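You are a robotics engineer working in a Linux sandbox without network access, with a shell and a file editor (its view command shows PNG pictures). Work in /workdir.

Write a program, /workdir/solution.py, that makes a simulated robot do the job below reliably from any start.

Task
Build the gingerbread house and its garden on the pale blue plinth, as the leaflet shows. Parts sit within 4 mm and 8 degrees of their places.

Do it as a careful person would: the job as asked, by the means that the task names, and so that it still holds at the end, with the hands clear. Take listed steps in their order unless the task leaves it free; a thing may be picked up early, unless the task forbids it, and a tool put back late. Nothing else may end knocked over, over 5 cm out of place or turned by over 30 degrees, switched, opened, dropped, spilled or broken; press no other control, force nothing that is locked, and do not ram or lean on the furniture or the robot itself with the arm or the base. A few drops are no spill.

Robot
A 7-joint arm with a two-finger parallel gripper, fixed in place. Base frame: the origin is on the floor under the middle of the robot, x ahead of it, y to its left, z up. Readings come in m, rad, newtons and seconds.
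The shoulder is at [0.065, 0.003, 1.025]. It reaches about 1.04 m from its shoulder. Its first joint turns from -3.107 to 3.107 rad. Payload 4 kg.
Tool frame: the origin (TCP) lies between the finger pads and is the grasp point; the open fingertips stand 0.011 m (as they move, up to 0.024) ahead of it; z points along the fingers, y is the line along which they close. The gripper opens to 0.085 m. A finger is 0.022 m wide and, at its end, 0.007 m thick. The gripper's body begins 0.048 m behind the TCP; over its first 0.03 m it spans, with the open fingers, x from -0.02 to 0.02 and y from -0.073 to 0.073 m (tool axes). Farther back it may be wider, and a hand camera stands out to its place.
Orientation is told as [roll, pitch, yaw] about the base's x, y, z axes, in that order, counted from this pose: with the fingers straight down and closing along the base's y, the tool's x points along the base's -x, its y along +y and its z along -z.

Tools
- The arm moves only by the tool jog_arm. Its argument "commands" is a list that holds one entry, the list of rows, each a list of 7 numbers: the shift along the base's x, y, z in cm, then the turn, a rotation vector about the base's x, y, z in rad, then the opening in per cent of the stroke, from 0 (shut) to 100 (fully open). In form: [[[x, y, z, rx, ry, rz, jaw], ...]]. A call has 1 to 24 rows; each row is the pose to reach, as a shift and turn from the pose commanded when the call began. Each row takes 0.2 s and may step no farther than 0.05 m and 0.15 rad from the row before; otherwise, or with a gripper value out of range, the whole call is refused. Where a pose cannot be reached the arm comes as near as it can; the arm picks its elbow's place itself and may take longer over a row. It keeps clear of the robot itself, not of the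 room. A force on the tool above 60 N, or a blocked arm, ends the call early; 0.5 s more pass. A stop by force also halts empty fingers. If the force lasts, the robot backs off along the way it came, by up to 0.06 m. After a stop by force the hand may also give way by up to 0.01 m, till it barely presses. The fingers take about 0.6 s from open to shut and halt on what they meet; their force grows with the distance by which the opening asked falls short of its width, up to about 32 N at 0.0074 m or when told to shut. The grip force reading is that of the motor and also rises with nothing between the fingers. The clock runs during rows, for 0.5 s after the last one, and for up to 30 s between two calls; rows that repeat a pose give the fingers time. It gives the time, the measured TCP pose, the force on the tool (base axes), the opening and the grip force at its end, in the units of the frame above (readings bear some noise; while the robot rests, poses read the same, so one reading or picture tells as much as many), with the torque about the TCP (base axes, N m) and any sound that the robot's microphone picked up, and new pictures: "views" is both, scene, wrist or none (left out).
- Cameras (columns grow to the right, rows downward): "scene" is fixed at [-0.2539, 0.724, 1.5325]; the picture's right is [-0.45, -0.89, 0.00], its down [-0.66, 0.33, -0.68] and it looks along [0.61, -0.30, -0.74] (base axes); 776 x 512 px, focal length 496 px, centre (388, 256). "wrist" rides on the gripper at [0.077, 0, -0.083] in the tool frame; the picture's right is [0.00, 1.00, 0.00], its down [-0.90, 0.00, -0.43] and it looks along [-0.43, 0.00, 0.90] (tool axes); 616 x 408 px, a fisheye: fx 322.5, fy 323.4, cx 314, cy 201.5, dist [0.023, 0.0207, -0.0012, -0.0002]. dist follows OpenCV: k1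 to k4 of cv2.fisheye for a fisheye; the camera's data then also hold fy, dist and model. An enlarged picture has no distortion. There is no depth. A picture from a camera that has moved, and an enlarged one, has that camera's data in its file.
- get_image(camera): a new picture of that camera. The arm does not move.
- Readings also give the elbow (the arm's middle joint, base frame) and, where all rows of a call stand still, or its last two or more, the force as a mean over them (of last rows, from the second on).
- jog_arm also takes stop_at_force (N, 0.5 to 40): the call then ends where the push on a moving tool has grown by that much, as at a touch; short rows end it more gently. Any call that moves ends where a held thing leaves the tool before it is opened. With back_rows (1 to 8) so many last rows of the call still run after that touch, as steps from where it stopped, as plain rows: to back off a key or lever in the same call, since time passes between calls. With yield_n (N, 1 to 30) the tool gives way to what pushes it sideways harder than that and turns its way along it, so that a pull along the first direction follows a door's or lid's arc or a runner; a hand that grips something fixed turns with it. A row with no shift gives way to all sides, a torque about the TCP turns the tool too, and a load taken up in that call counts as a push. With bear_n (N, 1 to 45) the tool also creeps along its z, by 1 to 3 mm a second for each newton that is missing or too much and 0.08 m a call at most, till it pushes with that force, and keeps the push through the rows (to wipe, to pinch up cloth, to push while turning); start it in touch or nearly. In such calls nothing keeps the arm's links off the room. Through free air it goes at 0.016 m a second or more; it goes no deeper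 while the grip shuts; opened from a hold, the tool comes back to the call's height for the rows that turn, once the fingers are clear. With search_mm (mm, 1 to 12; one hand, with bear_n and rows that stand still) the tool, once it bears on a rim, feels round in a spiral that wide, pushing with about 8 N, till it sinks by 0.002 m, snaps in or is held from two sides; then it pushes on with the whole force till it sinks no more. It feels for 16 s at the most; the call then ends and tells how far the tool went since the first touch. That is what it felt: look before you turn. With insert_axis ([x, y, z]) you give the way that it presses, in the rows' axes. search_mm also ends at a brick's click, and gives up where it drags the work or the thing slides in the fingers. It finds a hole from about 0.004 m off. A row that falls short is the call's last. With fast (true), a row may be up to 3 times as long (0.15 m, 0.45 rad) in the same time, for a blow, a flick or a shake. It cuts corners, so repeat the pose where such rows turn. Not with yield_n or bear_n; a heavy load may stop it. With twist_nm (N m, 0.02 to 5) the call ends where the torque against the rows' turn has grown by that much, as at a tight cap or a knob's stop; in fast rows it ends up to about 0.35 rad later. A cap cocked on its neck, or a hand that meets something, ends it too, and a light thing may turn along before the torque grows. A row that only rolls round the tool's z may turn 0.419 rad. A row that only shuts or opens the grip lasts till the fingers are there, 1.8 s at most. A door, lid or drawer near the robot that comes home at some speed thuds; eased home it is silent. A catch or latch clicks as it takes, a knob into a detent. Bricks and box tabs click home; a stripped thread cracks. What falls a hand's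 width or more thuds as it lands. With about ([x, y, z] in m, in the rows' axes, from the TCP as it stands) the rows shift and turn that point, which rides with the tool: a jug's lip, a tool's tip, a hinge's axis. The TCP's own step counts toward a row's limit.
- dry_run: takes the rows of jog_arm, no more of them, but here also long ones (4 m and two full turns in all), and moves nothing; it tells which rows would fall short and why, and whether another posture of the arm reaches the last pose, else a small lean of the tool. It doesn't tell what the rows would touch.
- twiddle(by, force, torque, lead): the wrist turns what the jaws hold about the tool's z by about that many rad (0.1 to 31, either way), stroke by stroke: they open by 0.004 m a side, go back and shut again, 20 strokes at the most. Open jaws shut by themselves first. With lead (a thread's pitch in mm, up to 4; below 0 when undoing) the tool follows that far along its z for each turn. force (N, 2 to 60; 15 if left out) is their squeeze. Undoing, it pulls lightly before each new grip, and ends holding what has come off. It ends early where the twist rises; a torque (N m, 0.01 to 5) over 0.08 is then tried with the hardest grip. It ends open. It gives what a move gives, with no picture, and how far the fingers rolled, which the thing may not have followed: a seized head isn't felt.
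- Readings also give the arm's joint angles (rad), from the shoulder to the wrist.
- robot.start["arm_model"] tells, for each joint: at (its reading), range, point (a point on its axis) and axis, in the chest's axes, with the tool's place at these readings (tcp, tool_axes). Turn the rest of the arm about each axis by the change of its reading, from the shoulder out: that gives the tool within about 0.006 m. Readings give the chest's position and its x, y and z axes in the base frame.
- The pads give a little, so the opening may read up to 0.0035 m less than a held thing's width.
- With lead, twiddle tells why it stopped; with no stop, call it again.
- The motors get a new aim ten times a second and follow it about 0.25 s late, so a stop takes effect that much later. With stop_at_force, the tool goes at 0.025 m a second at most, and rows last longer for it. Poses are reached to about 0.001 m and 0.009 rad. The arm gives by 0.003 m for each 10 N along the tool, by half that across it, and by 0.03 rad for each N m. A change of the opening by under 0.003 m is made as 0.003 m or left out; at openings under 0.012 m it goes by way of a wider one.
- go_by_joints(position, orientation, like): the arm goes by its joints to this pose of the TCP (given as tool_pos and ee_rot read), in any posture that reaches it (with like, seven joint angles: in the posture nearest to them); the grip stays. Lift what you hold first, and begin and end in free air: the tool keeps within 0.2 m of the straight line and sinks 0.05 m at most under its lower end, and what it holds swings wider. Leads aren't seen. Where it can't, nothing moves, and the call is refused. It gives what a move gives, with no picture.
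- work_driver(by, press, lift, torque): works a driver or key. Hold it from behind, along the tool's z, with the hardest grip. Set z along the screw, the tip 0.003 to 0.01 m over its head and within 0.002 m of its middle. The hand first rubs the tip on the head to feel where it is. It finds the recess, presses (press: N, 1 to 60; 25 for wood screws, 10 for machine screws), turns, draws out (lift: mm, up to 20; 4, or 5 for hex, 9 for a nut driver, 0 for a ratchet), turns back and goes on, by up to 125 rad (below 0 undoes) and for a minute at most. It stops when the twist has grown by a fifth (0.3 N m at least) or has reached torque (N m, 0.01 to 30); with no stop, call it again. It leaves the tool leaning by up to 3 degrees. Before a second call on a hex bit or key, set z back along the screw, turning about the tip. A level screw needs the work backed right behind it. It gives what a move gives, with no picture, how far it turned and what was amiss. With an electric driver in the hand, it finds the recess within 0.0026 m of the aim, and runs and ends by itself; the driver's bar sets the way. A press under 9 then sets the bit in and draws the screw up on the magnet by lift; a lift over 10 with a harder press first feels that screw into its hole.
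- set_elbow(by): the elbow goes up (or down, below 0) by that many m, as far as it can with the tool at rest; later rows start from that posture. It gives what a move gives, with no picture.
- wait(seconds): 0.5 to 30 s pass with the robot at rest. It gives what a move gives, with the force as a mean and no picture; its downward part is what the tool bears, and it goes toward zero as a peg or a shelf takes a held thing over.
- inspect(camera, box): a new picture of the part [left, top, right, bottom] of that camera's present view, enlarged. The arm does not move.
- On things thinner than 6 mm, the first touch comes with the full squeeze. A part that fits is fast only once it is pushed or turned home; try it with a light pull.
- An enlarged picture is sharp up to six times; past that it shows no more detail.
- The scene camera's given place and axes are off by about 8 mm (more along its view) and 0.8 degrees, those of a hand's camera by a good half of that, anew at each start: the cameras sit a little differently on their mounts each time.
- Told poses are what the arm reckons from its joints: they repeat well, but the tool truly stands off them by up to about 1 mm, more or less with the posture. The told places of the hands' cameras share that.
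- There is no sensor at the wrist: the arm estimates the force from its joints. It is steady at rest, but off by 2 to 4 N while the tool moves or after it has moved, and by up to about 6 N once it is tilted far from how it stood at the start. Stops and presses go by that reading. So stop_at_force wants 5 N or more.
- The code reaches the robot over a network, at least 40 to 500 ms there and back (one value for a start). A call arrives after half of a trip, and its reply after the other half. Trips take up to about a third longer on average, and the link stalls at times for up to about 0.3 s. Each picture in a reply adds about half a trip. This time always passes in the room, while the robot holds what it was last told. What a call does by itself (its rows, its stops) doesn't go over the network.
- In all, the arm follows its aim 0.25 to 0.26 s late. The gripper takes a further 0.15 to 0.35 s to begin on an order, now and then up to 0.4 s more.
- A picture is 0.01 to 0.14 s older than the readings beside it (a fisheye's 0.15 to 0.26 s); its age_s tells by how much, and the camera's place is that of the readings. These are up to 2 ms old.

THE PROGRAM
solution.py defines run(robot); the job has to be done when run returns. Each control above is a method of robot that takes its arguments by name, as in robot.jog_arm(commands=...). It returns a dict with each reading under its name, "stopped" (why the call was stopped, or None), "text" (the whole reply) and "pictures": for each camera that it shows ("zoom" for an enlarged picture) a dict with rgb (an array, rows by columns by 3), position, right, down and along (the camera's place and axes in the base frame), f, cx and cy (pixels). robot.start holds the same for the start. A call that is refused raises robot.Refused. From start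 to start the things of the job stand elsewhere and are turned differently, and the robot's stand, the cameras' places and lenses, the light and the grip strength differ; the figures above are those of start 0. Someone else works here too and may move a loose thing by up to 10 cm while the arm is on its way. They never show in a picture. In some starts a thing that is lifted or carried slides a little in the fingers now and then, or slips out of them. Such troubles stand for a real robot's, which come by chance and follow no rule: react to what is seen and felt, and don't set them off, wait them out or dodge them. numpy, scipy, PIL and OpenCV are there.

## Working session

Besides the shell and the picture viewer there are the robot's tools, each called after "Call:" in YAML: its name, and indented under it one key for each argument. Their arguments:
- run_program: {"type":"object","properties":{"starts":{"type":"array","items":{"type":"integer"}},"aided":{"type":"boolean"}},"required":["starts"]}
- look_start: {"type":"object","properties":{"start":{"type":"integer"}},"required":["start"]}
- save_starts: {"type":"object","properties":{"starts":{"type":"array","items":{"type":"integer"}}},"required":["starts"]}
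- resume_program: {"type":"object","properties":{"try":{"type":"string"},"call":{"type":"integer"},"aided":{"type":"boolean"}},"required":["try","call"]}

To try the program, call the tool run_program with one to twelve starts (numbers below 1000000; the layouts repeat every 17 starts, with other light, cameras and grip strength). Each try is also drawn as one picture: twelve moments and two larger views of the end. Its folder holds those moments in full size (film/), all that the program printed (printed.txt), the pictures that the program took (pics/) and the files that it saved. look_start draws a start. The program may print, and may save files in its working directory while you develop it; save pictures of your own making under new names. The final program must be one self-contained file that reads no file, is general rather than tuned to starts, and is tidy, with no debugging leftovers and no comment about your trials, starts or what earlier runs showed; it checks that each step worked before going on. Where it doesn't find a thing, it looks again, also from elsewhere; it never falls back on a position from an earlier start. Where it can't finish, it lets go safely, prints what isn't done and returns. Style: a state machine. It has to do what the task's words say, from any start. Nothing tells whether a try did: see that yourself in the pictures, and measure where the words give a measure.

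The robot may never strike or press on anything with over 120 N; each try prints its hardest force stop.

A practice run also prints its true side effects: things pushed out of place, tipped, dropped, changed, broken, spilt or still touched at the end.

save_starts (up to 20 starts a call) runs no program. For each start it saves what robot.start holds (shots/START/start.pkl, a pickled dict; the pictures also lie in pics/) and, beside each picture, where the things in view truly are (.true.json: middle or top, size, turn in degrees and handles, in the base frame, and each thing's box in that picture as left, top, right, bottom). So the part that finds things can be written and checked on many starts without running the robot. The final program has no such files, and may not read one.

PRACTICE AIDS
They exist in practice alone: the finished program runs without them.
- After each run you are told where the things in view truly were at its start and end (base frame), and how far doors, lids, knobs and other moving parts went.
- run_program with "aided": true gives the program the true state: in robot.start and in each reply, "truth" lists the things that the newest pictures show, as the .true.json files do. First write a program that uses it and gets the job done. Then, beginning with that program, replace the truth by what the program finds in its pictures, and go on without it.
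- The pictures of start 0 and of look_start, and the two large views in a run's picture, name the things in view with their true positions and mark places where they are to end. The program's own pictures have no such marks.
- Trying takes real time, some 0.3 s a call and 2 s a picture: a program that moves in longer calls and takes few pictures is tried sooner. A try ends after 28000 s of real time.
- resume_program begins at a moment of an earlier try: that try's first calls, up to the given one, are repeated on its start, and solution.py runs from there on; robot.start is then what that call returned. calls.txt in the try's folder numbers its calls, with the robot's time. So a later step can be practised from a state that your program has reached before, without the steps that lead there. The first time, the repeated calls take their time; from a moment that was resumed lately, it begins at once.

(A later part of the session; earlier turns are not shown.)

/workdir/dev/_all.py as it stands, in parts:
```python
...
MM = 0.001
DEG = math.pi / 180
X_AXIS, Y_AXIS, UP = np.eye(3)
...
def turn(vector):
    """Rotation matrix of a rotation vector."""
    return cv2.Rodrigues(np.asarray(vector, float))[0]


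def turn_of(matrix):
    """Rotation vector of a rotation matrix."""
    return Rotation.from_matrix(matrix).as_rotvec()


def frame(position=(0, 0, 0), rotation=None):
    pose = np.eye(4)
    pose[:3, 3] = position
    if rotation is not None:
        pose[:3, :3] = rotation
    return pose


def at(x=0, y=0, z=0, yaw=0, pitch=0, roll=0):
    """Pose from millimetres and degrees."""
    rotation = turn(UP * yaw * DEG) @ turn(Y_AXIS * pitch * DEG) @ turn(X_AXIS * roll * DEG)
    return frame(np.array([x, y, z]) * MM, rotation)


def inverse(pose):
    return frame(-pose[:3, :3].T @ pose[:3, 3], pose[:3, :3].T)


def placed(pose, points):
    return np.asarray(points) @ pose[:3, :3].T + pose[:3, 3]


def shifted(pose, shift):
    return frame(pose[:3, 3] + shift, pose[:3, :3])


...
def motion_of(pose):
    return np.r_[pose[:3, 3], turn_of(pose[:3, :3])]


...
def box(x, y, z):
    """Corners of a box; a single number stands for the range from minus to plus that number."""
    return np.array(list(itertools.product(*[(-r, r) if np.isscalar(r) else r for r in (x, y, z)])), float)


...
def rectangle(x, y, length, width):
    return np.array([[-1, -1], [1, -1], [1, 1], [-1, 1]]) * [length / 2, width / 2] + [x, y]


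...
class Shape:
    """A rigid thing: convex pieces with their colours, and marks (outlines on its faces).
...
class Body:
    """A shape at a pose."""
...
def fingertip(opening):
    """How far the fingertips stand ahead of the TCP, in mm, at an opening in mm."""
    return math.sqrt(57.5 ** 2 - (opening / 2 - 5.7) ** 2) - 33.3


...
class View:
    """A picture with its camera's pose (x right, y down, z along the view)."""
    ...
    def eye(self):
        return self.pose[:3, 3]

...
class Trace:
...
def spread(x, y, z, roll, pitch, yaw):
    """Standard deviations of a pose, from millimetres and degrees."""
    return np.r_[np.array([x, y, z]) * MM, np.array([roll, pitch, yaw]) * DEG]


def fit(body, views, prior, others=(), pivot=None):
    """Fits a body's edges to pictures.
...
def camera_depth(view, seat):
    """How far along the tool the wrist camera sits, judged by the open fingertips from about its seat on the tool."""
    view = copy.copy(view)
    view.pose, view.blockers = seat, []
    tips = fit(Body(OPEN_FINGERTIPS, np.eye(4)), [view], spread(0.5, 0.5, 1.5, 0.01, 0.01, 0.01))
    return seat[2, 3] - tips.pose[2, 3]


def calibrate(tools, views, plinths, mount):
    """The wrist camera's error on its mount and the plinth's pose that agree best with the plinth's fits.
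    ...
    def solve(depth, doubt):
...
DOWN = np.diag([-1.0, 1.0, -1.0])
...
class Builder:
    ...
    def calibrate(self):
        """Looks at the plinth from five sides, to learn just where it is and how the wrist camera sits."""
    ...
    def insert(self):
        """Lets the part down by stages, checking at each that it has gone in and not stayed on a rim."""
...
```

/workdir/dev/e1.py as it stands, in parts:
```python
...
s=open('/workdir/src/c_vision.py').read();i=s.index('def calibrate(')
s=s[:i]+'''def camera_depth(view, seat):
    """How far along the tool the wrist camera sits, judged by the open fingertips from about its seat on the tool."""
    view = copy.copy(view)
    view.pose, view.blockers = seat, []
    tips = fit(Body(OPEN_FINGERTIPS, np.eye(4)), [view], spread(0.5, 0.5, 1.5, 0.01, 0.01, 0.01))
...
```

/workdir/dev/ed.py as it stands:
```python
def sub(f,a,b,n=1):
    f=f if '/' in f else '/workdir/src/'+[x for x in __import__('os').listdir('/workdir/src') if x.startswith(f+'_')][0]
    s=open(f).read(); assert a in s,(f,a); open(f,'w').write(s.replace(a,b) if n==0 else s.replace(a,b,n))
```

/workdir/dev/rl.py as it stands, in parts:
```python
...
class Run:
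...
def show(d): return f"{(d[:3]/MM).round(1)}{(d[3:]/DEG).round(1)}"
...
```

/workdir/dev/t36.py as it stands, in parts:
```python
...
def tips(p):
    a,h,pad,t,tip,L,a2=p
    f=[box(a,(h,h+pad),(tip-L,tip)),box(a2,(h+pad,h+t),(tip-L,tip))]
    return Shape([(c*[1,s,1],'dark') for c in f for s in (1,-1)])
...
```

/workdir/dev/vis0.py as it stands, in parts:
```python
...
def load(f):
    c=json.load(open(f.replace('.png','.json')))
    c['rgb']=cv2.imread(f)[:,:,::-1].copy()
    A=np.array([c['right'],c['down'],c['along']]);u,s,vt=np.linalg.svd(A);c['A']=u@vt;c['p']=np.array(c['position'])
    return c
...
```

```bash
cd /workdir/dev && cat > t62.py <<'E'
from rl import *
for d in sorted(sum([glob.glob(f'/workdir/runs/{p}_*') for p in sys.argv[1:]],[])):
    L=pickle.load(open(d+'/log.pkl','rb'))
    if not L['snaps']: continue
    V=[v for v in L['views'] if v['camera']=='wrist' and v['state'] not in('calibrate','find_kit')]
    Ms=[inverse(v['tool'])@v['pose'] for v in V]
    rot=np.array([turn_of(M[:3,:3]@Ms[0][:3,:3].T) for M in Ms])
    # rotation: const in tool + const in base
    A=np.vstack([np.c_[np.eye(3),v['tool'][:3,:3].T] for v in V])
    sr=np.linalg.lstsq(A,rot.ravel(),rcond=None)[0];rr=(rot.ravel()-A@sr).reshape(-1,3)
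    p=np.array([M[:3,3] for M in Ms]);s=np.linalg.lstsq(A,p.ravel(),rcond=None)[0];r=(p.ravel()-A@s).reshape(-1,3)
    g=[(inverse(L['views'][f['views'][0][0]]['tool'])@f['result'][0]) for f in L['fits'] if f['state']=='grip' and f['shape'] in('WALL','DOOR','FENCE','FIGURE','DARK_TREE','LIGHT_TREE','DOOR_GABLE','WINDOW_GABLE')]
    y=np.array([ -(inverse(G)@[0,0,.015,1])[1]*G[1,1] for G in g])/MM
    print(os.path.basename(d),'b',(s[3:]/MM).round(2),'res',(r.std(0)/MM).round(2),'rot std mrad',(rot.std(0)*1e3).round(1),'brot',(sr[3:]*1e3).round(1),'res',(rr.std(0)*1e3).round(1),'plate y sd %.2f max %.2f'%(y.std(),abs(y).max()))
E
python t62.py 051 048; python - <<'E'
import pickle,glob
print(open('/workdir/runs/051_start136/pics/'+sorted(f.split('/')[-1] for f in glob.glob('/workdir/runs/051_start136/pics/110_zoom.json'))[0]).read())
print(open('/workdir/runs/051_start136/pics/109_wrist.json').read())
E
```

```text
048_start117 b [-0.17 -0.37  0.43] res [0.16 0.17 0.16] rot std mrad [0.8 0.8 0.6] brot [ 0.2  0.7 -0.8] res [0.7 0.6 0.6] plate y sd 0.27 max 0.50
048_start118 b [-0.41  0.09  0.57] res [0.16 0.18 0.15] rot std mrad [1.5 1.5 0.7] brot [-0.2  1.9  0.9] res [0.6 0.6 0.7] plate y sd 0.13 max 0.28
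048_start119 b [0.07 0.33 0.3 ] res [0.16 0.18 0.15] rot std mrad [1.1 1.1 0.6] brot [1.2 0.4 0.8] res [0.6 0.7 0.6] plate y sd 0.30 max 0.91
048_start120 b [-0.3  -0.06  0.38] res [0.16 0.18 0.16] rot std mrad [1.3 1.3 0.6] brot [1.  1.3 0.4] res [0.6 0.6 0.6] plate y sd 0.39 max 0.89
048_start121 b [0.26 0.23 0.44] res [0.18 0.15 0.16] rot std mrad [0.8 0.6 0.6] brot [-0.2 -0.1  1.6] res [0.6 0.6 0.6] plate y sd 0.24 max 0.44
048_start122 b [-0.24  0.28  0.39] res [0.16 0.17 0.18] rot std mrad [1.4 1.3 0.7] brot [-0.8  1.6  0.2] res [0.6 0.6 0.7] plate y sd 0.31 max 0.64
048_start123 b [-0.2  -0.33  0.44] res [0.17 0.17 0.15] rot std mrad [0.8 0.8 0.6] brot [ 0.8 -0.3  0.2] res [0.6 0.6 0.6] plate y sd 0.30 max 0.53
048_start124 b [ 0.3  -0.19  0.51] res [0.14 0.18 0.15] rot std mrad [1.2 1.1 0.7] brot [-0.7  1.3  1.5] res [0.6 0.6 0.6] plate y sd 0.25 max 0.61
048_start125 b [-0.02  0.36  0.35] res [0.16 0.16 0.16] rot std mrad [0.7 0.7 0.6] brot [-0.5  0.1 -0.5] res [0.6 0.6 0.6] plate y sd 0.30 max 0.56
048_start126 b [-0.29  0.04  0.38] res [0.17 0.17 0.15] rot std mrad [0.6 0.7 0.6] brot [-0.4 -0.2  0.9] res [0.6 0.7 0.6] plate y sd 0.31 max 0.60
048_start128 b [-0.29 -0.32  0.46] res [0.16 0.17 0.16] rot std mrad [0.8 0.9 0.6] brot [-0.8 -0.3  1.2] res [0.6 0.6 0.6] plate y sd 0.33 max 0.87
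051_start129 b [ 0.33 -0.13  0.56] res [0.16 0.18 0.15] rot std mrad [1.4 1.6 0.7] brot [-0.5  1.9 -0.3] res [0.6 0.9 0.7] plate y sd 0.22 max 0.52
051_start130 b [-0.23  0.18  0.32] res [0.15 0.17 0.15] rot std mrad [0.8 0.8 0.6] brot [-0.7  0.3  0.1] res [0.6 0.7 0.6] plate y sd 0.30 max 0.63
051_start131 b [-0.09  0.38  0.48] res [0.15 0.16 0.16] rot std mrad [0.7 0.6 0.6] brot [-0.   0.3  0.9] res [0.6 0.6 0.6] plate y sd 0.31 max 0.56
051_start132 b [-0.3  -0.2   0.45] res [0.16 0.16 0.16] rot std mrad [1.2 1.2 0.7] brot [ 0.9 -1.3  0.6] res [0.6 0.6 0.6] plate y sd 0.28 max 0.70
051_start133 b [-0.4   0.01  0.44] res [0.14 0.16 0.15] rot std mrad [0.8 0.8 0.6] brot [-0.6 -0.3 -0.8] res [0.6 0.7 0.6] plate y sd 0.33 max 0.59
051_start134 b [-0.21  0.33  0.51] res [0.16 0.17 0.16] rot std mrad [0.7 0.8 0.6] brot [-0.5 -0.5  0.4] res [0.6 0.6 0.6] plate y sd 0.22 max 0.41
051_start135 b [ 0.09 -0.32  0.35] res [0.16 0.16 0.17] rot std mrad [1.6 1.6 0.7] brot [-0.3 -2.  -1.1] res [0.6 0.7 0.6] plate y sd 0.32 max 0.75
051_start136 b [0.19 0.39 0.49] res [0.18 0.16 0.16] rot std mrad [1.9 1.4 0.7] brot [ 0.9 -2.  -0.5] res [0.7 0.6 0.6] plate y sd 0.06 max 0.30
051_start137 b [-0.3  -0.06  0.25] res [0.16 0.17 0.18] rot std mrad [1.  1.  0.7] brot [-1.1 -0.4  0.3] res [0.7 0.6 0.6] plate y sd 0.37 max 0.81
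051_start138 b [-0.05 -0.33  0.3 ] res [0.14 0.16 0.18] rot std mrad [1.1 1.2 0.6] brot [-0.6  1.3 -1.4] res [0.6 0.7 0.5] plate y sd 0.27 max 0.49
051_start144 b [-0.22  0.38  0.46] res [0.15 0.17 0.17] rot std mrad [0.9 0.8 0.6] brot [ 0.2 -0.8 -1.1] res [0.6 0.6 0.6] plate y sd 0.32 max 0.60
051_start152 b [-0.35 -0.18  0.57] res [0.17 0.16 0.16] rot std mrad [0.8 0.8 0.6] brot [-0.3  0.7  0.2] res [0.6 0.7 0.6] plate y sd 0.24 max 0.46
{"position": [0.4427, 0.5137, 0.9778], "right": [0.7135, 0.7007, 0.0051], "down": [0.6993, -0.7126, 0.0584], "along": [0.0446, -0.038, -0.9982], "f": 340.6, "cx": 304.9, "cy": 303.1, "age_s": 0.216}
{"position": [0.4427, 0.5137, 0.9778], "right": [0.7135, 0.7006, 0.0051], "down": [0.6992, -0.7126, 0.0584], "along": [0.0446, -0.0381, -0.9982], "f": 322.5, "cx": 314.0, "cy": 201.5, "fy": 323.4, "dist": [0.023, 0.0207, -0.0012, -0.0002], "model": "fisheye", "age_s": 0.228}
```

```bash
cd /workdir && python - <<'E'
import sys; sys.path.insert(0,'dev')
from ed import sub
sub('b','''OPEN_FINGERTIPS = Shape([(box(10.7, y, z) * [1, side, 1] + [0, 0.35, 0], "dark") for side in (1, -1)''','''OPEN_FINGERTIPS = Shape([(box(10.7, y, z) * [1, side, 1], "dark") for side in (1, -1)''')
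sub('b','''rectangle(11.4, side * 46.7 + 0.35, 34, 5.35), "dark")
                         for side in (1, -1)], spacing=1.5)''','''rectangle(11.4, side * 46.7, 34, 5.35), "dark") for side in (1, -1)],
                        spacing=1.5)''')
sub('c','''def camera_depth(view, seat):
    """How far along the tool the wrist camera sits, judged by the open fingertips from about its seat on the tool."""''','''def sight_tcp(view, seat):
    """The TCP in the wrist camera's frame, judged by the open fingertips from about the camera's seat on the tool."""''')
sub('c','''spread(0.5, 0.5, 1.5, 0.01, 0.01, 0.01))
    return seat[2, 3] - tips.pose[2, 3]''','''spread(1.2, 1.2, 1.5, 0.01, 0.01, 0.01))
    return placed(inverse(seat), tips.pose[:3, 3])''')
sub('c','''These leave the camera's place along the tool uncertain, so a second round takes that from the fingertips.''','''These leave the camera's place on the tool a little uncertain, so a second round takes that from the fingertips.''')
sub('c','''    def solve(depth, doubt):''','''    def solve(tcp, doubt):''')
sub('c','''amounts, ((mount @ error)[2, 3] - depth) / doubt]''','''amounts, placed(mount @ error, tcp) / doubt]''')
sub('c','''result.fun[:-13]''','''result.fun[:-15]''')
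sub('c','''    seat = mount @ solve(0.0, math.inf)[0]
    return solve(np.median([camera_depth(view, seat) for view in views]), 0.1 * MM)''','''    seat = mount @ solve(np.zeros(3), math.inf)[0]
    return solve(np.median([sight_tcp(view, seat) for view in views], 0), 0.03 * MM)''')
sub('e','''        view, opening = View(picture), round(self.arm.width)
''','''        """A corrected view; the wrist camera's is shifted so that it has the TCP just where the arm's readings do."""
        view, opening = View(picture), round(self.arm.width)
        if camera == "wrist":
            view.pose = shifted(view.pose, (self.arm.pose - view.pose @ inverse(self.mount))[:3, 3])
''')
E
head -20 dev/ld.py; head -c 600 dev/_all.py
cd dev && cat > t63.py <<'E'
from rl import *
def tipshape(w):
    h=w/2; tip=fingertip(w)-2.3
    return Shape([(box(10.7, y, z) * [1, side, 1], "dark") for side in (1, -1)
                         for y, z in (((h+.1, h+1.5), (tip-37, tip)), ((h+1.5, h+6.85), (tip-37, tip-3)))],
                        [(at(10.7, pitch=90), rectangle(20-tip, side * (h+4.2), 34, 5.35), "dark") for side in (1, -1)], spacing=1.5)
for d in sorted(sum([glob.glob(f'/workdir/runs/{p}_*') for p in sys.argv[1:]],[])):
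    R=Run(os.path.basename(d))
    if not R.L['snaps']: continue
    S=R.L['snaps'][0]; st=R.L['start']; err0=S['errors']['wrist']
    T0=frame(st["tool_pos"], Rotation.from_euler("xyz", st["ee_rot"]).as_matrix() @ DOWN)
    mount=inverse(T0)@View({**st['pictures']['wrist'],'rgb':np.zeros((408,616,3))}).pose
    def tie(C,T): return shifted(C,(T-C@inverse(mount))[:3,3])
    F={f['views'][0][0]:f for f in R.fits if f['who']=='calibrate'}
    tools,views,pl=[],[],[]
    for i,f in F.items():
        dd=R.L['views'][i];v=R.view(i);v.white=None;C=tie(dd['pose'],dd['tool']);pl.append(C@inverse(dd['pose'])@f['result'][0]);v.pose=C;views.append(v);tools.append(C@inverse(mount))
    err,kit,res=calibrate(tools,views,pl,mount)
    out2=[]
    for k,f in enumerate(R.fits):
        if f['state']=='grip' and len(out2)<7:
            i=f['views'][0][0]; v=R.view(i); dd=R.L['views'][i]
            if dd['width']>24: continue
            v.pose=inverse(dd['tool'])@tie(dd['pose']@inverse(err0),dd['tool'])@err; v.blockers=[]; v.white=None
            r=fit(Body(tipshape(dd['width']),np.eye(4)),[v],spread(1.,1.5,1.,.01,.01,.01))
            out2.append(r.pose[1,3]/MM)
    print(os.path.basename(d),'res %.2f'%(res/MM),'derr',show(motion_of(inverse(err0)@err)),'dkit',show(motion_of(inverse(S['kit'])@kit)),'z %.1f'%(kit[2,3]/MM),' grip y',np.round(out2,1),flush=True)
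E
python t63.py 051 048
```

```text
import glob,json,sys,os,pickle
_src=''.join(open(f).read() for f in sorted(glob.glob('/workdir/src/[a-y]_*.py')))
open('/workdir/dev/_all.py','w').write(_src)
from _all import *
def pic(f):
    c=json.load(open(f.replace('.png','.json')));c['rgb']=cv2.imread(f)[:,:,::-1].copy();return c
def save(f,ims,cols=3,scale=1):
    if scale!=1: ims=[cv2.resize(i,None,fx=scale,fy=scale,interpolation=cv2.INTER_AREA if scale<1 else cv2.INTER_CUBIC) for i in ims]
    W=max(i.shape[1] for i in ims);H=max(i.shape[0] for i in ims);M=np.zeros((H*((len(ims)+cols-1)//cols),W*min(cols,len(ims)),3),np.uint8)
    for k,i in enumerate(ims): M[(k//cols)*H:(k//cols)*H+i.shape[0],(k%cols)*W:(k%cols)*W+i.shape[1]]=i
    cv2.imwrite('/workdir/pics/'+f,M[:,:,::-1])
def draw(view,bodies,im=None,col=(0,255,255),others=(),s=1):
    if im is None: im=view.rgb.copy() if s==1 else cv2.resize(view.rgb,None,fx=s,fy=s,interpolation=cv2.INTER_CUBIC)
    for b in bodies:
        P,T,n1,n2,out,L,c=b.shape.edges;R=b.pose[:3,:3];P=placed(b.pose,P);e=view.eye-P
        f1=((n1@R.T)*e).sum(1)>0;f2=((n2@R.T)*e).sum(1)>0;d=(n1*n2).sum(1)
        k=(f1!=f2)|(f1&f2&((d<.85)|(d>.9999)));k&=view.sees(P,[*bodies,*others])
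        for p,t,l in zip(P[k],T[k]@R.T,L[k]):
            u=((view.project([p-t*l*.3,p+t*l*.3])+.5)*s-.5)*16
            cv2.line(im,tuple(u[0].astype(int)),tuple(u[1].astype(int)),col,1,cv2.LINE_AA,4)
"""Builds the gingerbread house and its garden on the plinth, step by step as the leaflet shows.

The kit's parts are described by their shapes.  Each is found by fitting its shape to the pictures, gripped just
hard enough to carry it, measured again in the hand above its place, let down, and checked.  `Builder` is the state
machine that does this; everything before it is geometry, vision and arm handling.

Poses are 4 x 4 matrices in the base frame, in metres.  Shapes are written down in millimetres.
"""
import collections
import contextlib
import copy
import functools
import itertools
import048_start117 res 0.47 derr [-0.9  0.4  0.2][ 0.   0.2 -0.2] dkit [ 0.4  0.1 -0.2][-0.  -0.   0.3] z 743.3  grip y [ 0.  -0.  -0.  -0.   0.   0.1  0.1]
048_start118 res 0.38 derr [-0.6  0.3  0.2][-0.   0.1 -0.1] dkit [ 0.3 -0.5 -0.2][-0.   0.   0.1] z 743.7  grip y [0.2 0.2 0.2 0.2 0.2]
048_start119 res 0.53 derr [-1.2 -0.1  0. ][-0.   0.2 -0.1] dkit [-0.3 -0.2  0. ][-0.   0.   0.2] z 743.4  grip y [-0.   0.1  0.   0.  -0.1 -0.  -0. ]
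048_start120 res 0.57 derr [-1.1  0.5  0.2][ 0.   0.1 -0.1] dkit [ 0.2 -0.3 -0.4][-0.  -0.   0.2] z 743.1  grip y [0.2 0.2 0.2 0.2 0.1 0.2 0.2]
048_start121 res 0.28 derr [-0.8 -0.4 -0.2][-0.   0.1 -0.1] dkit [-0.3 -0.1 -0.2][-0.  -0.   0.1] z 743.9  grip y [0.1 0.1 0.1 0.1 0.1 0.1 0. ]
048_start122 res 0.34 derr [-1.1  0.1  0. ][-0.   0.1 -0.1] dkit [ 0.1 -0.4  0. ][-0.   0.   0.2] z 743.9  grip y [0.1 0.1 0.1 0.1 0.1 0.1 0.1]
048_start123 res 0.32 derr [-0.5  0.1  0. ][-0.   0.1 -0.1] dkit [0.4 0.2 0.1][-0.  -0.   0.2] z 743.4  grip y [0.1 0.1 0.1 0.2 0.1 0.1 0.1]
048_start124 res 0.34 derr [-0.4 -0.4 -0.1][-0.1  0.1 -0.1] dkit [-0.1  0.3 -0.1][-0.   0.   0.1] z 743.9  grip y [0.1 0.1 0.1 0.1 0.1 0.1 0.1]
048_start125 res 0.35 derr [-0.4 -0.2 -0.1][-0.1  0.1 -0.1] dkit [-0. -0.  0.][-0.   0.   0.1] z 743.8  grip y [0.1 0.1 0.2 0.1 0.1 0.1 0.1]
048_start126 res 0.39 derr [-0.5  0.3  0.1][-0.   0.1 -0.1] dkit [ 0.1 -0.2 -0.1][-0.   0.   0.1] z 743.5  grip y [0.1 0.1 0.1 0.1 0.1 0.1 0. ]
048_start128 res 0.51 derr [-0.9  0.6  0.3][ 0.1  0.3 -0.2] dkit [ 0.5  0.  -0.1][-0.  -0.   0.3] z 743.2  grip y [0.1 0.1 0.1 0.1 0.1 0.1 0.1]
051_start129 res 0.50 derr [-0.8 -0.3 -0. ][-0.   0.2 -0.2] dkit [-0.1  0.3 -0.2][-0.  -0.   0.3] z 743.2  grip y [ 0.  0.  0. -0.  0. -0. -0.]
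051_start130 res 0.29 derr [-1.1  0.4  0.3][-0.   0.2 -0.2] dkit [ 0.  -0.4  0.1][-0.   0.   0.2] z 743.8  grip y [0.1 0.2 0.1 0.1 0.1 0.1 0.1]
051_start131 res 0.32 derr [-0.9 -0.1  0. ][-0.1  0.1 -0.1] dkit [ 0.1 -0.6  0. ][-0.   0.   0.1] z 744.0  grip y [0.1 0.1 0.1 0.1 0.  0.1 0.1]
051_start132 res 0.62 derr [-0.9  0.2  0.1][ 0.   0.1 -0.1] dkit [ 0.2 -0.1  0. ][-0.   0.   0.2] z 743.2  grip y [0.1 0.2 0.2 0.2 0.1 0.2 0.1]
051_start133 res 0.29 derr [-0.6 -0.   0. ][-0.   0.1 -0.1] dkit [ 0.3 -0.   0.3][-0.   0.   0.1] z 743.4  grip y [0.1 0.1 0.1 0.1 0.1 0.1 0.1]
051_start134 res 0.34 derr [-0.9  0.2  0.2][-0.   0.1 -0.1] dkit [-0.3 -0.4  0.2][-0.  -0.   0.2] z 743.7  grip y [ 0. -0.  0.  0. -0.  0.  0.]
051_start135 res 0.30 derr [-0.3 -0.3 -0.1][-0.   0.1 -0.1] dkit [ 0.1  0.5 -0. ][-0.   0.   0.2] z 743.5  grip y [0.1 0.1 0.1 0.1 0.1 0.1 0.1]
051_start136 res 0.47 derr [-1.2 -0.5 -0.2][-0.   0.2 -0.1] dkit [-0.4 -0.1  0.1][-0.   0.   0.2] z 743.4  grip y [0.2 0.3 0.2 0.2]
051_start137 res 0.71 derr [-0.1  0.7  0.3][ 0.1  0.1 -0. ] dkit [ 0.2 -0.  -0. ][-0.  -0.   0.1] z 743.1  grip y [0.3 0.3 0.2 0.2 0.2 0.2 0.2]
051_start138 res 0.45 derr [0.  0.3 0.2][ 0.   0.1 -0.1] dkit [ 0.3  0.2 -0.3][-0.  -0.   0.2] z 742.9  grip y [ 0.1  0.1  0.   0.   0.   0.1 -0. ]
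051_start144 res 0.34 derr [-1.2  0.3  0.2][ 0.   0.2 -0.2] dkit [-0.3 -0.4 -0.1][-0.  -0.   0.3] z 743.0  grip y [0.2 0.2 0.2 0.2 0.2 0.1 0.2]
051_start152 res 0.31 derr [-0.5  0.2  0.2][-0.   0.1 -0.1] dkit [ 0.4 -0.1  0.1][-0.  -0.   0.1] z 742.9  grip y [0.2 0.2 0.1 0.1 0.1 0.2 0.1]
```

```bash
cd /workdir/dev && cat > t64.py <<'E'
from rl import *
rows=[]
for d in sorted(sum([glob.glob(f'/workdir/runs/{p}_*') for p in sys.argv[1:]],[])):
    R=Run(os.path.basename(d))
    if not R.L['snaps']: continue
    S=R.L['snaps'][0]; st=R.L['start']; err0=S['errors']['wrist']
    T0=frame(st["tool_pos"], Rotation.from_euler("xyz", st["ee_rot"]).as_matrix() @ DOWN)
    mount=inverse(T0)@View({**st['pictures']['wrist'],'rgb':np.zeros((408,616,3))}).pose
    def tie(C,T): return shifted(C,(T-C@inverse(mount))[:3,3])
    F={f['views'][0][0]:f for f in R.fits if f['who']=='calibrate'}
    tools,views,pl=[],[],[]
    for i,f in F.items():
        dd=R.L['views'][i];v=R.view(i);v.white=None;C=tie(dd['pose'],dd['tool']);pl.append(C@inverse(dd['pose'])@f['result'][0]);v.pose=C;views.append(v);tools.append(C@inverse(mount))
    err,kit,res=calibrate(tools,views,pl,mount)
    def dev(K):
        yaw=math.atan2(K[1,0],K[0,0])/DEG;y0=round(yaw/45)*45
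        p=turn(-UP*y0*DEG)@K[:3,3]/MM
        return [yaw-y0,*(turn_of(K[:3,:3]@turn(-UP*yaw*DEG))[:2]/DEG),p[0],p[1],p[2]]
    a,b=dev(S['kit']),dev(kit);rows.append(a+b)
    print(os.path.basename(d),np.round(a,2),np.round(b,2),flush=True)
rows=np.array(rows);print(rows.mean(0).round(2),rows.std(0).round(2))
E
python t64.py 051 048
```

```text
048_start117 [  0.14   0.05   0.05 499.36 -30.27 743.51] [  0.41   0.04   0.03 499.71 -30.18 743.29]
048_start118 [ -0.25   0.09   0.1  549.61  70.32 743.92] [ -0.12   0.08   0.09 549.9   69.8  743.67]
048_start119 [  0.04   0.14  -0.04 600.51  18.98 743.35] [  0.2    0.12  -0.04 600.17  18.78 743.37]
048_start120 [ -0.06   0.12   0.07 599.37  19.85 743.57] [  0.09   0.11   0.05 599.61  19.55 743.14]
048_start121 [ -0.02   0.01  -0.06 600.53  68.61 744.11] [  0.12   0.01  -0.06 600.2   68.55 743.93]
048_start122 [ -0.07   0.02   0.07 499.53 -29.61 743.88] [  0.09   0.01   0.07 499.61 -29.97 743.89]
048_start123 [ -0.18   0.08  -0.   549.86  69.67 743.27] [ -0.02   0.07  -0.01 550.24  69.87 743.37]
048_start124 [ -0.32   0.04   0.01 500.45 119.03 744.02] [ -0.2    0.03   0.01 500.3  119.29 743.92]
048_start125 [ -0.15   0.05   0.01 550.16 -79.93 743.74] [ -0.05   0.04   0.01 550.12 -79.97 743.77]
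048_start126 [ -0.07   0.06  -0.03 599.94  69.59 743.6 ] [  0.05   0.05  -0.04 600.08  69.39 743.52]
048_start128 [ -0.14   0.09   0.08 498.92 -79.45 743.34] [  0.2    0.08   0.06 499.41 -79.41 743.2 ]
051_start129 [ -0.03   0.03   0.07 549.38 -30.38 743.46] [  0.25   0.02   0.06 549.32 -30.12 743.23]
051_start130 [ -0.24   0.09   0.1  549.32 -78.83 743.7 ] [ -0.01   0.08   0.09 549.33 -79.18 743.78]
051_start131 [ -0.18   0.06  -0.07 500.54 120.26 743.95] [ -0.06   0.05  -0.07 500.6  119.7  743.97]
051_start132 [ -0.21   0.09   0.05 599.69  19.07 743.16] [ -0.05   0.07   0.04 599.91  18.98 743.17]
051_start133 [ -0.13  -0.    -0.03 499.62 119.5  743.12] [ -0.02  -0.01  -0.03 499.92 119.48 743.39]
051_start134 [  0.13   0.05  -0.07 500.19 -30.02 743.44] [  0.29   0.04  -0.08 499.92 -30.43 743.67]
051_start135 [ -0.12   0.07  -0.08 549.99  69.11 743.52] [  0.04   0.06  -0.09 550.12  69.64 743.48]
051_start136 [ -0.34   0.19  -0.09 600.87  19.84 743.29] [ -0.16   0.18  -0.1  600.42  19.75 743.36]
051_start137 [ -0.49   0.02  -0.06 599.22  19.73 743.12] [ -0.42   0.03  -0.08 599.43  19.69 743.1 ]
051_start138 [  0.06  -0.05   0.12 597.97  69.34 743.21] [  0.23  -0.05   0.11 598.3   69.53 742.94]
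051_start144 [ -0.35   0.01  -0.01 599.34  69.62 743.08] [ -0.07   0.01  -0.03 599.07  69.27 743.  ]
051_start152 [ -0.07  -0.03   0.05 548.82  68.97 742.81] [  0.06  -0.04   0.04 549.26  68.85 742.95]
[ -0.13   0.06   0.01 554.05  28.39 743.48   0.04   0.05   0.   554.13  28.3  743.44] [ 0.15  0.05  0.06 41.45 61.62  0.33  0.18  0.05  0.06 41.38 61.64  0.32]
```

```bash
cd /workdir && awk '/choose (right roof|ridge)/{f=1} f&&/examine ridge/{g=1} g{print; n++} n>22{exit}' runs/051_start152/log.txt | cut -c1-180; echo ...; awk '/examine chimney/{g=1} g{print; n++} n>24{exit}' runs/051_start152/log.txt | cut -c1-180; echo ======; awk '/examine ridge/{g=1} g{print; n++} n>14{exit}' runs/051_start144/log.txt | cut -c1-180; echo ...;  awk '/examine chimney/{g=1} g{print; n++} n>110{exit}' runs/051_start144/log.txt | grep -v "at_rest chimney m0.0" | cut -c1-180
```

```text
[278 t430 c102] examine ridge roll w27.2 g0.1 F[ 0. -1. -4.] 
   fit75 examine ROLL m0.47 d[0.6 0.3 1.5][ 9.3 -0.7  0. ]
   at_rest ridge roll m0.44 [-177. -399.  -16.] up[-0.  0.  1.] x[ 0. -1. -0.]
   seatings ridge roll 0.00+ [0. 0. 0.][0. 0. 0.]
[285 t442 c103] reach ridge roll w27.2 g0.0 F[-1. -0. -2.] 
   fit76 sight_part ROLL m0.41 d[-0.3  0.4  0.7][ 0.  -1.4 -0.2]
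[289 t470 c124] grip  w27.2 g0.1 F[ 0.  0. -1.] plan 3.9 g1.6 pk1.1 z[ 0.  0. -1.] x[-0.  1.  0.] -> z[-0. -0. -1.] x[ 1. -0.  0.] r2 True
   fit77 sight_part ROLL m0.41 d[0.2 0.1 0.1][-0.   0.  -0.1]
   ask 13.1 -> 13.6/0.7
   ask 12.9 -> 13.6/0.3
   ask 12.9 -> 12.8/1.3
[296 t479 c124] lift  w12.8 g1.3 F[ 0.  0. -1.] 
   fit78 sight_held PLINTH q0.00 d[0. 0. 0.][0. 0. 0.]
   fit79 sight_held ROLL m0.18 d[  4.8  -0.8 -17.7][ -0.8 -18.7  -1.1]
[301 t483 c125] lost  w12.4 g0.1 F[-1.  1. -2.] 
[303 t489 c125] search ridge roll w23.6 g0.1 F[-1.  0. -2.] 
   at_rest ridge roll m0.44 [-177. -401.  -14.] up[-0. -0.  1.] x[ 0.  1. -0.]
   at_rest ridge roll m0.03 [-262. -554.  -16.] up[ 0. -0.  1.] x[0.9 0.5 0. ]
   at_rest ridge roll m0.05 [-328. -574.  -16.] up[-0. -0.  1.] x[ 1.  0. -0.]
   at_rest ridge roll m0.00 
   at_rest ridge roll m0.02 [-195. -562.  -15.] up[-0.  0.  1.] x[ 0.7 -0.7 -0. ]
   locate ridge roll m0.44 [-177. -401.  -14.] up[-0. -0.  1.] x[ 0.  1. -0.]
   seatings ridge roll 0.01+ [-0.8  0.  -0.2][-0.  -1.3 -0.9]
...
[368 t600 c154] examine chimney w22.8 g0.0 F[-1.  0. -2.] 
   fit92 examine CHIMNEY m0.48 d[1.1 0.5 0.9][ 1.1 -1.1 -0.2]
   at_rest chimney m0.50 [-170. -153.   -0.] up[-0.2 -0.   1. ] x[-0.9 -0.5 -0.2]
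   seatings chimney 0.00+ [0. 0. 0.][0. 0. 0.]
[377 t615 c156] reach chimney w22.8 g0.1 F[-1.  2. -1.] 
   fit93 sight_part CHIMNEY m0.42 d[-0.7 -0.9 -0. ][ 0.2 -0.2  0.4]
[383 t632 c158] grip  w34.8 g0.1 F[-0.  1. -1.] plan 1.4 g0.9 pk0.3 z[-0.1 -0.  -1. ] x[-0.9 -0.5  0.1] -> z[-0.  -0.3 -1. ] x[-0.  -1.   0.3] r2 True
   fit94 sight_part CHIMNEY m0.45 d[0.2 0.2 0.2][ 0.  -0.2 -0.1]
   ask 20.5 -> 22.8/5.6
[386 t635 c158] lift  w22.8 g5.6 F[-0.  1. -1.] 
   STOPPED jog_arm stopped in row 9: the held thing left the tool; the commanded pose is  [0.3273, 0.2099, 0.8017] [0.7, 0.0, -0.5] 0.0208 0.0
   fit95 sight_held PLINTH q0.65 d[-0.1  0.6  0.3][-0.  0. -0.]
   fit96 sight_held CHIMNEY m0.03 d[ 0.2 -0.1 -0.9][ 0.1 -0.1 -0.1]
[391 t638 c159] lost  w20.8 g0.1 F[ 1.  0. -1.] 
[393 t644 c159] search chimney w30.8 g0.1 F[-0.  1. -3.] 
   at_rest chimney m0.63 [-173. -155.   -0.] up[ 0.2 -0.   1. ] x[0.9 0.5 0.2]
   at_rest chimney m0.02 [-323. -269.   -3.] up[ 0. -0. -1.] x[1. 0. 0.]
   locate chimney m0.63 [-173. -155.   -0.] up[ 0.2 -0.   1. ] x[0.9 0.5 0.2]
   seatings chimney 0.00+ [0. 0. 0.][0. 0. 0.]
[405 t661 c162] examine chimney w30.8 g0.0 F[-1.  2. -2.] 
   fit97 examine CHIMNEY m0.67 d[ 0.5 -0.1  1.5][ 0.5 -0.5  0.4]
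[412 t675 c162] reach chimney w30.8 g0.1 F[-1.  1. -1.] 
   fit98 sight_part CHIMNEY m0.87 d[-0.1  0.   0.8][-0.2  0.6  0.2]
[416 t685 c164] grip  w34.8 g0.1 F[ 0.  1. -1.] plan 1.6 g0.9 pk0.4 z[-0.1 -0.  -1. ] x[ 0.9  0.5 -0.1] -> z[ 0.  -0.3 -1. ] x[ 0.   1.  -0.3] r2 True
   fit99 sight_part CHIMNEY m0.88 d[-0.2 -0.   0.7][0.  0.1 0.1]
======
[330 t585 c140] examine ridge roll w27.2 g0.0 F[-1. -1.  2.] 
   fit84 examine ROLL m0.66 d[ 1.5 -1.8 -5.3][ 4.  -0.7  0. ]
[336 t596 c140] reach ridge roll w27.2 g0.0 F[ 0. -1. -1.] 
   fit85 sight_part ROLL m0.59 d[-1.3  3.2  0.6][0.4 0.6 0.1]
[341 t626 c161] grip  w27.2 g0.0 F[ 0. -2.  1.] plan 4.5 g1.3 pk1.5 z[ 0. -0. -1.] x[-0.6  0.8 -0. ] -> z[-0. -0. -1.] x[ 1. -0.  0.] r2 True
   fit86 sight_part ROLL m0.55 d[-0.   0.1  0.7][ 0.3  0.9 -0. ]
   ask 13.1 -> 13.4/0.8
   ask 12.9 -> 13.1/1.0
[346 t632 c161] lift  w13.1 g1.0 F[ 0. -2.  1.] 
[347 t635 c161] carry  w13.1 g0.9 F[-1. -1.  2.] 
[350 t643 c161] approach  w13.1 g0.7 F[-1. -1.  0.] 
   fit87 sight_held PLINTH q0.72 d[ 0.1 -0.1  0.4][0. 0. 0.]
   fit88 sight_held ROLL m0.52 d[-0.1  0.1  3.5][-0.2 -0.7 -0.6]
[354 t644 c162] lost  w13.1 g0.4 F[-1. -1.  0.] 
[356 t650 c162] search ridge roll w22.7 g0.0 F[-0.  1.  1.] 
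...
[376 t685 c163] examine chimney w22.7 g0.0 F[-0.  1.  2.] 
   fit90 examine CHIMNEY m0.45 d[-0.6 -0.8  1.1][-1.  -0.4  0. ]
   at_rest chimney m0.45 [-188.  -71.   -3.] up[0. 0. 1.] x[-0. -1.  0.]
   seatings chimney 0.00+ [0. 0. 0.][0. 0. 0.]
[385 t700 c166] reach chimney w22.7 g0.1 F[ 1. -1.  1.] 
   fit91 sight_part CHIMNEY m0.82 d[-0.2 -0.5  0.8][-0.3  0.1  0.1]
[389 t711 c167] grip  w48.6 g0.1 F[ 0. -2.  0.] plan 0.6 g0.6 pk0.0 z[-0.2  0.  -1. ] x[ 1.  -0.  -0.2] -> z[ 0.3  0.  -1. ] x[-1.   0.  -0.3] r2 True
   fit92 sight_part CHIMNEY m0.73 d[-0.  -0.2  0.7][-0.1 -0.1 -0.1]
   ask 34.5 -> 36.8/4.1
   ask 34.0 -> 36.5/5.4
[394 t717 c167] lift  w36.5 g5.4 F[-0. -3.  0.] 
[395 t720 c167] carry  w36.5 g5.0 F[ 2. -2. -1.] 
   STOPPED jog_arm stopped in row 10: the held thing left the tool; the commanded pose is [0.3279, 0.3539, 0.8492] [-0.9, -3.1, 0.1] 0.0346 0.0
[396 t722 c167] recover  w34.6 g0.0 F[-1. -3.  0.] 
   fit93 sight_held PLINTH q0.67 d[ 0.5 -0.6  0.2][ 0.  -0.   0.1]
   fit94 sight_held CHIMNEY m0.00 d[-0.1  0.5 -0.6][ 0.7  0.1 -0.2]
[400 t724 c169] lost  w34.6 g0.1 F[-1. -3.  0.] 
[402 t730 c169] search chimney w45.1 g0.1 F[-1. -1. -1.] 
   at_rest chimney m0.23 [-122.  -38.    1.] up[-0.  -0.1 -1. ] x[-0.4  0.9 -0. ]
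   locate chimney m0.23 [-122.  -38.    1.] up[-0.  -0.1 -1. ] x[-0.4  0.9 -0. ]
   seatings chimney 0.08- [ 1.3  4.2 -3.6][-0.  -3.  -2.8]
   at_rest chimney m0.23 [233.  95.  -3.] up[-0.  0. -1.] x[ 0.8 -0.6 -0. ]
   at_rest chimney m0.17 [-126.  -39.    0.] up[-0.  0. -1.] x[-0.3  0.9 -0. ]
   at_rest chimney m0.12 [256.  -7.  -3.] up[-0. -0.  1.] x[-0.5 -0.9 -0. ]
   at_rest chimney m0.12 [178. 265.  -3.] up[-1.  -0.1 -0.1] x[ 0.   0.1 -1. ]
   locate chimney m0.23 [233.  95.  -3.] up[-0.  0. -1.] x[ 0.8 -0.6 -0. ]
   seatings chimney 0.04+ [-2.8 -0.9  0.4][ 2.4  3.  -0. ]
[454 t832 c186] examine chimney w45.1 g0.1 F[-1. -0. -0.] 
   fit95 examine CHIMNEY m0.05 d[-0.6  0.1  0.2][2.2 0.7 0.7]
   at_rest chimney m0.14 [239. 104.  -3.] up[ 0. -0.  1.] x[-0. -1.  0.]
   seatings chimney 0.00+ [0. 0. 0.][0. 0. 0.]
[461 t856 c189] search chimney w45.1 g0.0 F[ 1. -1.  2.] 
   at_rest chimney m0.14 [216. 160.  -3.] up[-0.   0.1 -1. ] x[-0.3 -1.  -0. ]
   at_rest chimney m0.13 [230. -12.  -4.] up[-1.   0.1 -0. ] x[-0.1 -0.  -1. ]
   at_rest chimney m0.23 [389. 120.  -3.] up[ 0.  0. -1.] x[-1.  -0.2  0. ]
   at_rest chimney m0.16 [358. 185.  -9.] up[-0.1  1.   0.1] x[-0.3 -1.  -0.1]
   at_rest chimney m0.14 [394. -42.  -4.] up[-1.  0.  0.] x[-0. -0. -1.]
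   locate chimney m0.23 [389. 120.  -3.] up[ 0.  0. -1.] x[-1.  -0.2  0. ]
   seatings chimney 0.02+ [ 1.2 -2.9  1.7][-1.9 -1.5 -2.8]
   at_rest chimney m0.16 [-125.  -38.    0.] up[-0.  0. -1.] x[-0.3  0.9 -0. ]
   at_rest chimney m0.15 [259.  85.  -3.] up[ 0. -0. -1.] x[ 1.  -0.3  0. ]
   at_rest chimney m0.11 [251. -77.  -4.] up[-1.   0.1 -0. ] x[ 0.  -0.1 -1. ]
   at_rest chimney m0.10 [241. -35.  -2.] up[-0.1 -0.  -1. ] x[ 0.1  1.  -0.1]
   at_rest chimney m0.15 [ 282. -102.   -2.] up[ 0.  -0.1  1. ] x[ 0.8 -0.5  0. ]
   locate chimney m0.16 [-125.  -38.    0.] up[-0.  0. -1.] x[-0.3  0.9 -0. ]
   seatings chimney 0.02+ [ 0.7 -1.1  0.1][0.3 0.4 1.1]
[517 t982 c210] examine chimney w45.1 g0.0 F[-0. -0.  0.] 
   fit96 examine CHIMNEY m0.00 d[0. 0. 0.][0. 0. 0.]
   seatings chimney 0.00+ [0. 0. 0.][0. 0. 0.]
[517 t982 c210] search chimney w45.1 g0.0 F[-0. -0.  0.] 
   locate chimney m0.00 
   seatings chimney 0.00+ [0. 0. 0.][0. 0. 0.]
   at_rest chimney m0.19 [-116.  -39.    0.] up[-1.   0.   0.1] x[ 0.   0.1 -1. ]
   at_rest chimney m0.11 [268.  78.  -3.] up[ 0.1 -0.  -1. ] x[-1.   0.3  0.1]
   at_rest chimney m0.11 [204. 274.  -3.] up[0. 0. 1.] x[-0.9  0.5  0. ]
   locate chimney m0.19 [-116.  -39.    0.] up[-1.   0.   0.1] x[ 0.   0.1 -1. ]
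   seatings chimney 0.02+ [-0.2 -0.9  0.3][0.9 1.7 0.1]
[560 t1074 c223] examine chimney w45.1 g0.0 F[ 0. -1.  0.] 
   fit97 examine CHIMNEY m0.12 d[ 0.9 14.1 -0.8][39.2 -6.7 -4.3]
   at_rest chimney m0.14 [-123.  -35.   -6.] up[0. 1. 0.] x[-0.5  0.9  0. ]
   seatings chimney 0.00+ [0. 0. 0.][0. 0. 0.]
[569 t1104 c225] search chimney w45.1 g0.1 F[-0. -1.  1.] 
   at_rest chimney m0.15 [-125.  -39.    1.] up[ 0.  0. -1.] x[-0.2  1.   0. ]
   locate chimney m0.15 [-125.  -39.    1.] up[ 0.  0. -1.] x[-0.2  1.   0. ]
   seatings chimney 0.01+ [ 0.4 -0.1  1.7][-1.3 -2.3  0.8]
   at_rest chimney m0.12 [-124.  -41.    2.] up[-0.1  0.  -1. ] x[-0.1  1.  -0.1]
   at_rest chimney m0.10 [256.  87.  -3.] up[-0.  0.  1.] x[-0.6 -0.8 -0. ]
   at_rest chimney m0.10 [209. 255.  -2.] up[ 0.1 -0.   1. ] x[0.  1.  0.1]
   locate chimney m0.12 [-124.  -41.    2.] up[-0.1  0.  -1. ] x[-0.1  1.  -0.1]
   seatings chimney 0.02+ [ 2.1 -2.  -1.4][-0.6 -2.3  0. ]
[621 t1206 c245] examine chimney w45.1 g0.0 F[-1. -1. -1.] 
   fit98 examine CHIMNEY m0.19 d[ 0.1 -2.4  2.4][-4.5 -2.2 -7.1]
   at_rest chimney m0.23 [-121.  -37.    3.] up[ 0.  0. -1.] x[ 0.4 -0.9  0. ]
   seatings chimney 0.00+ [0. 0. 0.][0. 0. 0.]
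[630 t1238 c247] reach chimney w45.1 g0.1 F[-1. -2.  1.] 
   fit99 sight_part CHIMNEY m0.19 d[ 0.8 -0.9  0.2][ 0.2 -2.  -0.1]
[636 t1268 c259] grip  w49.3 g0.0 F[ 0. -1.  1.] plan 4.9 g3.0 pk1.9 z[-0. -0. -1.] x[-0.9 -0.4  0. ] -> z[ 0.  0. -1.] x[-1. -0. -0.] r2 False
   fit100 sight_part CHIMNEY m0.16 d[0.2 0.5 0.2][ 0.4 -2.1  1.2]
   ask 34.5 -> 36.5/5.1
   ask 34.0 -> 36.5/5.4
[641 t1274 c259] lift  w36.5 g5.4 F[ 0. -1.  0.] 
[642 t1277 c259] carry  w36.5 g5.9 F[ 0. -2. -0.] 
[645 t1283 c259] approach  w36.5 g5.6 F[ 0. -3. -1.] 
   fit101 sight_held CHIMNEY m0.16 d[1.1 0.4 1. ][ 0.5 -0.2  0.8]
[650 t1289 c260] align  w36.5 g5.9 F[ 1. -1.  0.] off[  1.    0.6 -35.5][ 0.3 -0.1  0.7] done=False
   fit102 sight_held CHIMNEY m0.16 d[0.9 0.1 1. ][-0.1 -0.2  0.8]
[653 t1290 c261] insert  w36.5 g5.7 F[ 1. -2.  0.] off[ -0.4  -0.5 -11.7][-0.3 -0.   0.2] done=False
   fit103 sight_held CHIMNEY m0.16 d[0.8 0.3 0.9][ 0.7 -0.3  0.9]
[658 t1296 c262] release  w36.5 g5.4 F[-0. -2.  3.] off[-0.3  0.3 -0.1][ 0.8  0.  -0. ] done=False
[660 t1303 c262] choose chimney w44.8 g0.1 F[-1. -1.  1.] off[0. 0. 0.][0. 0. 0.] done=False
[660 t1303 c262] examine chimney w44.8 g0.1 F[-1. -1.  1.] 
   fit104 examine CHIMNEY m0.21 d[-3.   1.7  0.3][-4.3  7.2  1.5]
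   at_rest chimney m0.46 [ -27. -371.   -5.] up[0. 1. 0.] x[-0.  1.  0.]
   seatings chimney 0.00+ [0. 0. 0.][0. 0. 0.]
[668 t1315 c264] reach chimney w44.8 g0.0 F[-1. -3. -1.] 
   fit105 sight_part CHIMNEY m0.79 d[ 0.1 -0.8 -0.1][-0.5  0.  -0.4]
[673 t1336 c274] grip  w48.6 g0.0 F[ 1. -0.  1.] plan 3.0 g3.0 pk0.0 z[ 0.  0. -1.] x[1. 0. 0.] -> z[-0.  0. -1.] x[-0.7 -0.7 -0. ] r2 False
   fit106 sight_part CHIMNEY m0.58 d[ 0.2 -0.7  0.1][-0.2 -0.1 -0.1]
   ask 34.5 -> 35.8/3.6
   ask 34.0 -> 35.8/5.4
[678 t1343 c274] lift  w35.8 g5.4 F[ 1. -0.  1.] 
```

```bash
cd /workdir/dev && python rl.py 051_start144 97 98 99 101 c=4 s=380; cd ..; awk '/search ridge/{g=1} g{print; n++} n>40{exit}' runs/051_start152/log.txt | grep -v "at_rest.* m0.0" | cut -c1-180;  awk '/examine ridge/{g=1} g{print; n++} n>22{exit}' runs/051_start135/log.txt | cut -c1-180
```

```text
[303 t489 c125] search ridge roll w23.6 g0.1 F[-1.  0. -2.] 
   at_rest ridge roll m0.44 [-177. -401.  -14.] up[-0. -0.  1.] x[ 0.  1. -0.]
   locate ridge roll m0.44 [-177. -401.  -14.] up[-0. -0.  1.] x[ 0.  1. -0.]
   seatings ridge roll 0.01+ [-0.8  0.  -0.2][-0.  -1.3 -0.9]
[316 t508 c127] examine ridge roll w23.6 g0.1 F[-2.  0. -3.] 
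   fit80 examine ROLL m0.44 d[ 0.3  0.9 -1.4][ 1.  -1.7  0.7]
   at_rest ridge roll m0.45 [-178. -400.  -16.] up[-0.  0.  1.] x[ 0. -1. -0.]
   seatings ridge roll 0.00+ [0. 0. 0.][0. 0. 0.]
[325 t523 c128] reach ridge roll w23.6 g0.1 F[-1.  0. -1.] 
   fit81 sight_part ROLL m0.40 d[-0.6 -0.2  0.1][ 0.   0.7 -0.1]
[330 t556 c150] grip  w27.6 g0.1 F[-1.  1.  0.] plan 3.8 g1.6 pk0.7 z[ 0.  0. -1.] x[ 0. -1. -0.] -> z[-0. -0. -1.] x[ 1. -0.  0.] r2 True
   fit82 sight_part ROLL m0.36 d[-0.4  0.1  0. ][-0.   0.2 -0. ]
   ask 12.9 -> 12.8/1.1
[335 t562 c150] lift  w12.8 g1.1 F[-1.  2. -1.] 
[336 t564 c150] carry  w12.8 g1.1 F[-2.  0. -2.] 
[337 t568 c150] approach  w12.8 g1.4 F[ 1. -0. -2.] 
   fit83 sight_held PLINTH q0.66 d[0.5 0.1 0.2][ 0. -0.  0.]
   fit84 sight_held ROLL m0.45 d[ 0.5 -0.3  1. ][-0.1 -0.9  0.2]
[343 t574 c151] align  w12.8 g1.0 F[-2.  0.  0.] off[-0.7 -0.4 35.9][-0.1 -0.8 -0. ] done=False
   fit85 sight_held PLINTH q0.72 d[ 0.3 -0.2  0.5][-0.  -0.   0.1]
   fit86 sight_held ROLL m0.43 d[ 0.4 -0.7  1.1][-0.3 -1.2  0.3]
[347 t575 c152] insert  w12.8 g1.1 F[-2.  0.  0.] off[ 0.3 -0.3  9.8][-0.3 -0.3  0. ] done=False
   fit87 sight_held PLINTH q0.71 d[ 0.  -0.   0.4][0. 0. 0.]
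   fit88 sight_held ROLL m0.40 d[ 0.  -0.5  0.8][-0.1 -1.   0.3]
[353 t580 c153] release  w12.8 g0.8 F[-1.  1. -2.] off[ 0.5 -0.2  1.8][ 0.2  0.2 -0. ] done=False
[355 t586 c153] check  w22.8 g0.0 F[-1.  1. -2.] off[0. 0. 0.][0. 0. 0.] done=False
   fit89 confirm ROLL m0.70 d[ 1.1 -0.   1.2][-0.3  0.  -0.1]
[358 t587 c153] choose ridge roll w22.8 g0.0 F[-1.  1. -2.] off[ 1.1 -0.   1.2][-0.3  0.  -0.1] done=True
[358 t587 c153] check_plinth  w22.8 g0.0 F[-1.  1. -2.] 
   fit90 check_plinth PLINTH m0.69 d[-0.2  0.5 -0. ][-0. -0.  0.]
   fit91 check_plinth PLINTH m0.69 d[-0.2  0.5 -0. ][-0. -0.  0.]
[368 t600 c154] choose ridge roll w22.8 g0.0 F[-1.  0. -2.] off[ 1.1 -0.   1.2][-0.3  0.  -0.1] done=True
[368 t600 c154] examine chimney w22.8 g0.0 F[-1.  0. -2.] 
   fit92 examine CHIMNEY m0.48 d[1.1 0.5 0.9][ 1.1 -1.1 -0.2]
   at_rest chimney m0.50 [-170. -153.   -0.] up[-0.2 -0.   1. ] x[-0.9 -0.5 -0.2]
   seatings chimney 0.00+ [0. 0. 0.][0. 0. 0.]
[377 t615 c156] reach chimney w22.8 g0.1 F[-1.  2. -1.] 
[321 t495 c105] examine ridge roll w27.2 g0.1 F[-2.  2. -2.] 
   fit80 examine ROLL m0.43 d[0.2 0.5 2.3][-8.6 -0.2  0.3]
   at_rest ridge roll m0.44 [-177. -400.  -16.] up[ 0. -0.  1.] x[ 0. -1.  0.]
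   seatings ridge roll 0.00+ [0. 0. 0.][0. 0. 0.]
[327 t505 c106] reach ridge roll w27.2 g0.0 F[-2. -0. -0.] 
   fit81 sight_part ROLL m0.36 d[-0.   0.3  0.4][ 0.  -0.5 -0.2]
[332 t536 c128] grip  w27.2 g0.1 F[-2.  1. -0.] plan 4.3 g1.6 pk0.8 z[-0. -0. -1.] x[-0.  1. -0.] -> z[-0. -0. -1.] x[ 1. -0.  0.] r2 True
   fit82 sight_part ROLL m0.38 d[-0.2 -0.1  0.6][-0.  -1.2 -0.2]
   ask 13.1 -> 13.2/0.8
   ask 12.9 -> 13.6/0.3
   ask 12.9 -> 12.8/1.0
[341 t548 c129] lift  w12.8 g1.0 F[-2.  1. -0.] 
[342 t550 c129] carry  w12.8 g1.5 F[-0.  1. -1.] 
[344 t555 c129] approach  w12.8 g1.5 F[-0.  1. -3.] 
   fit83 sight_held PLINTH q0.70 d[-0.  -0.  -0.1][ 0. -0.  0.]
   fit84 sight_held ROLL m0.45 d[-0.2  0.9  0.8][ 0.5  1.9 -0.1]
[350 t561 c130] align  w12.8 g0.6 F[-0.  2. -0.] off[-0.2  1.3 36.2][ 0.5  2.1 -0. ] done=False
   fit85 sight_held PLINTH q0.75 d[ 0.  -0.   0.4][ 0. -0.  0.]
   fit86 sight_held ROLL m0.44 d[-0.3  0.8  0.9][ 0.3  1.9 -0. ]
[354 t562 c131] insert  w12.8 g0.8 F[-0.  2. -0.] off[-0.7  0.  10.1][-0.4  0.4  0.1] done=False
   fit87 sight_held PLINTH q0.76 d[-0.  -0.1  0.1][ 0. -0.  0.]
   fit88 sight_held ROLL m0.44 d[-0.3  0.9  0.9][0.5 1.7 0. ]
[360 t567 c132] release  w12.8 g0.6 F[-1. -1. -0.] off[ 0.1 -0.3  1.5][ 0.4 -0.1  0.1] done=False
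```

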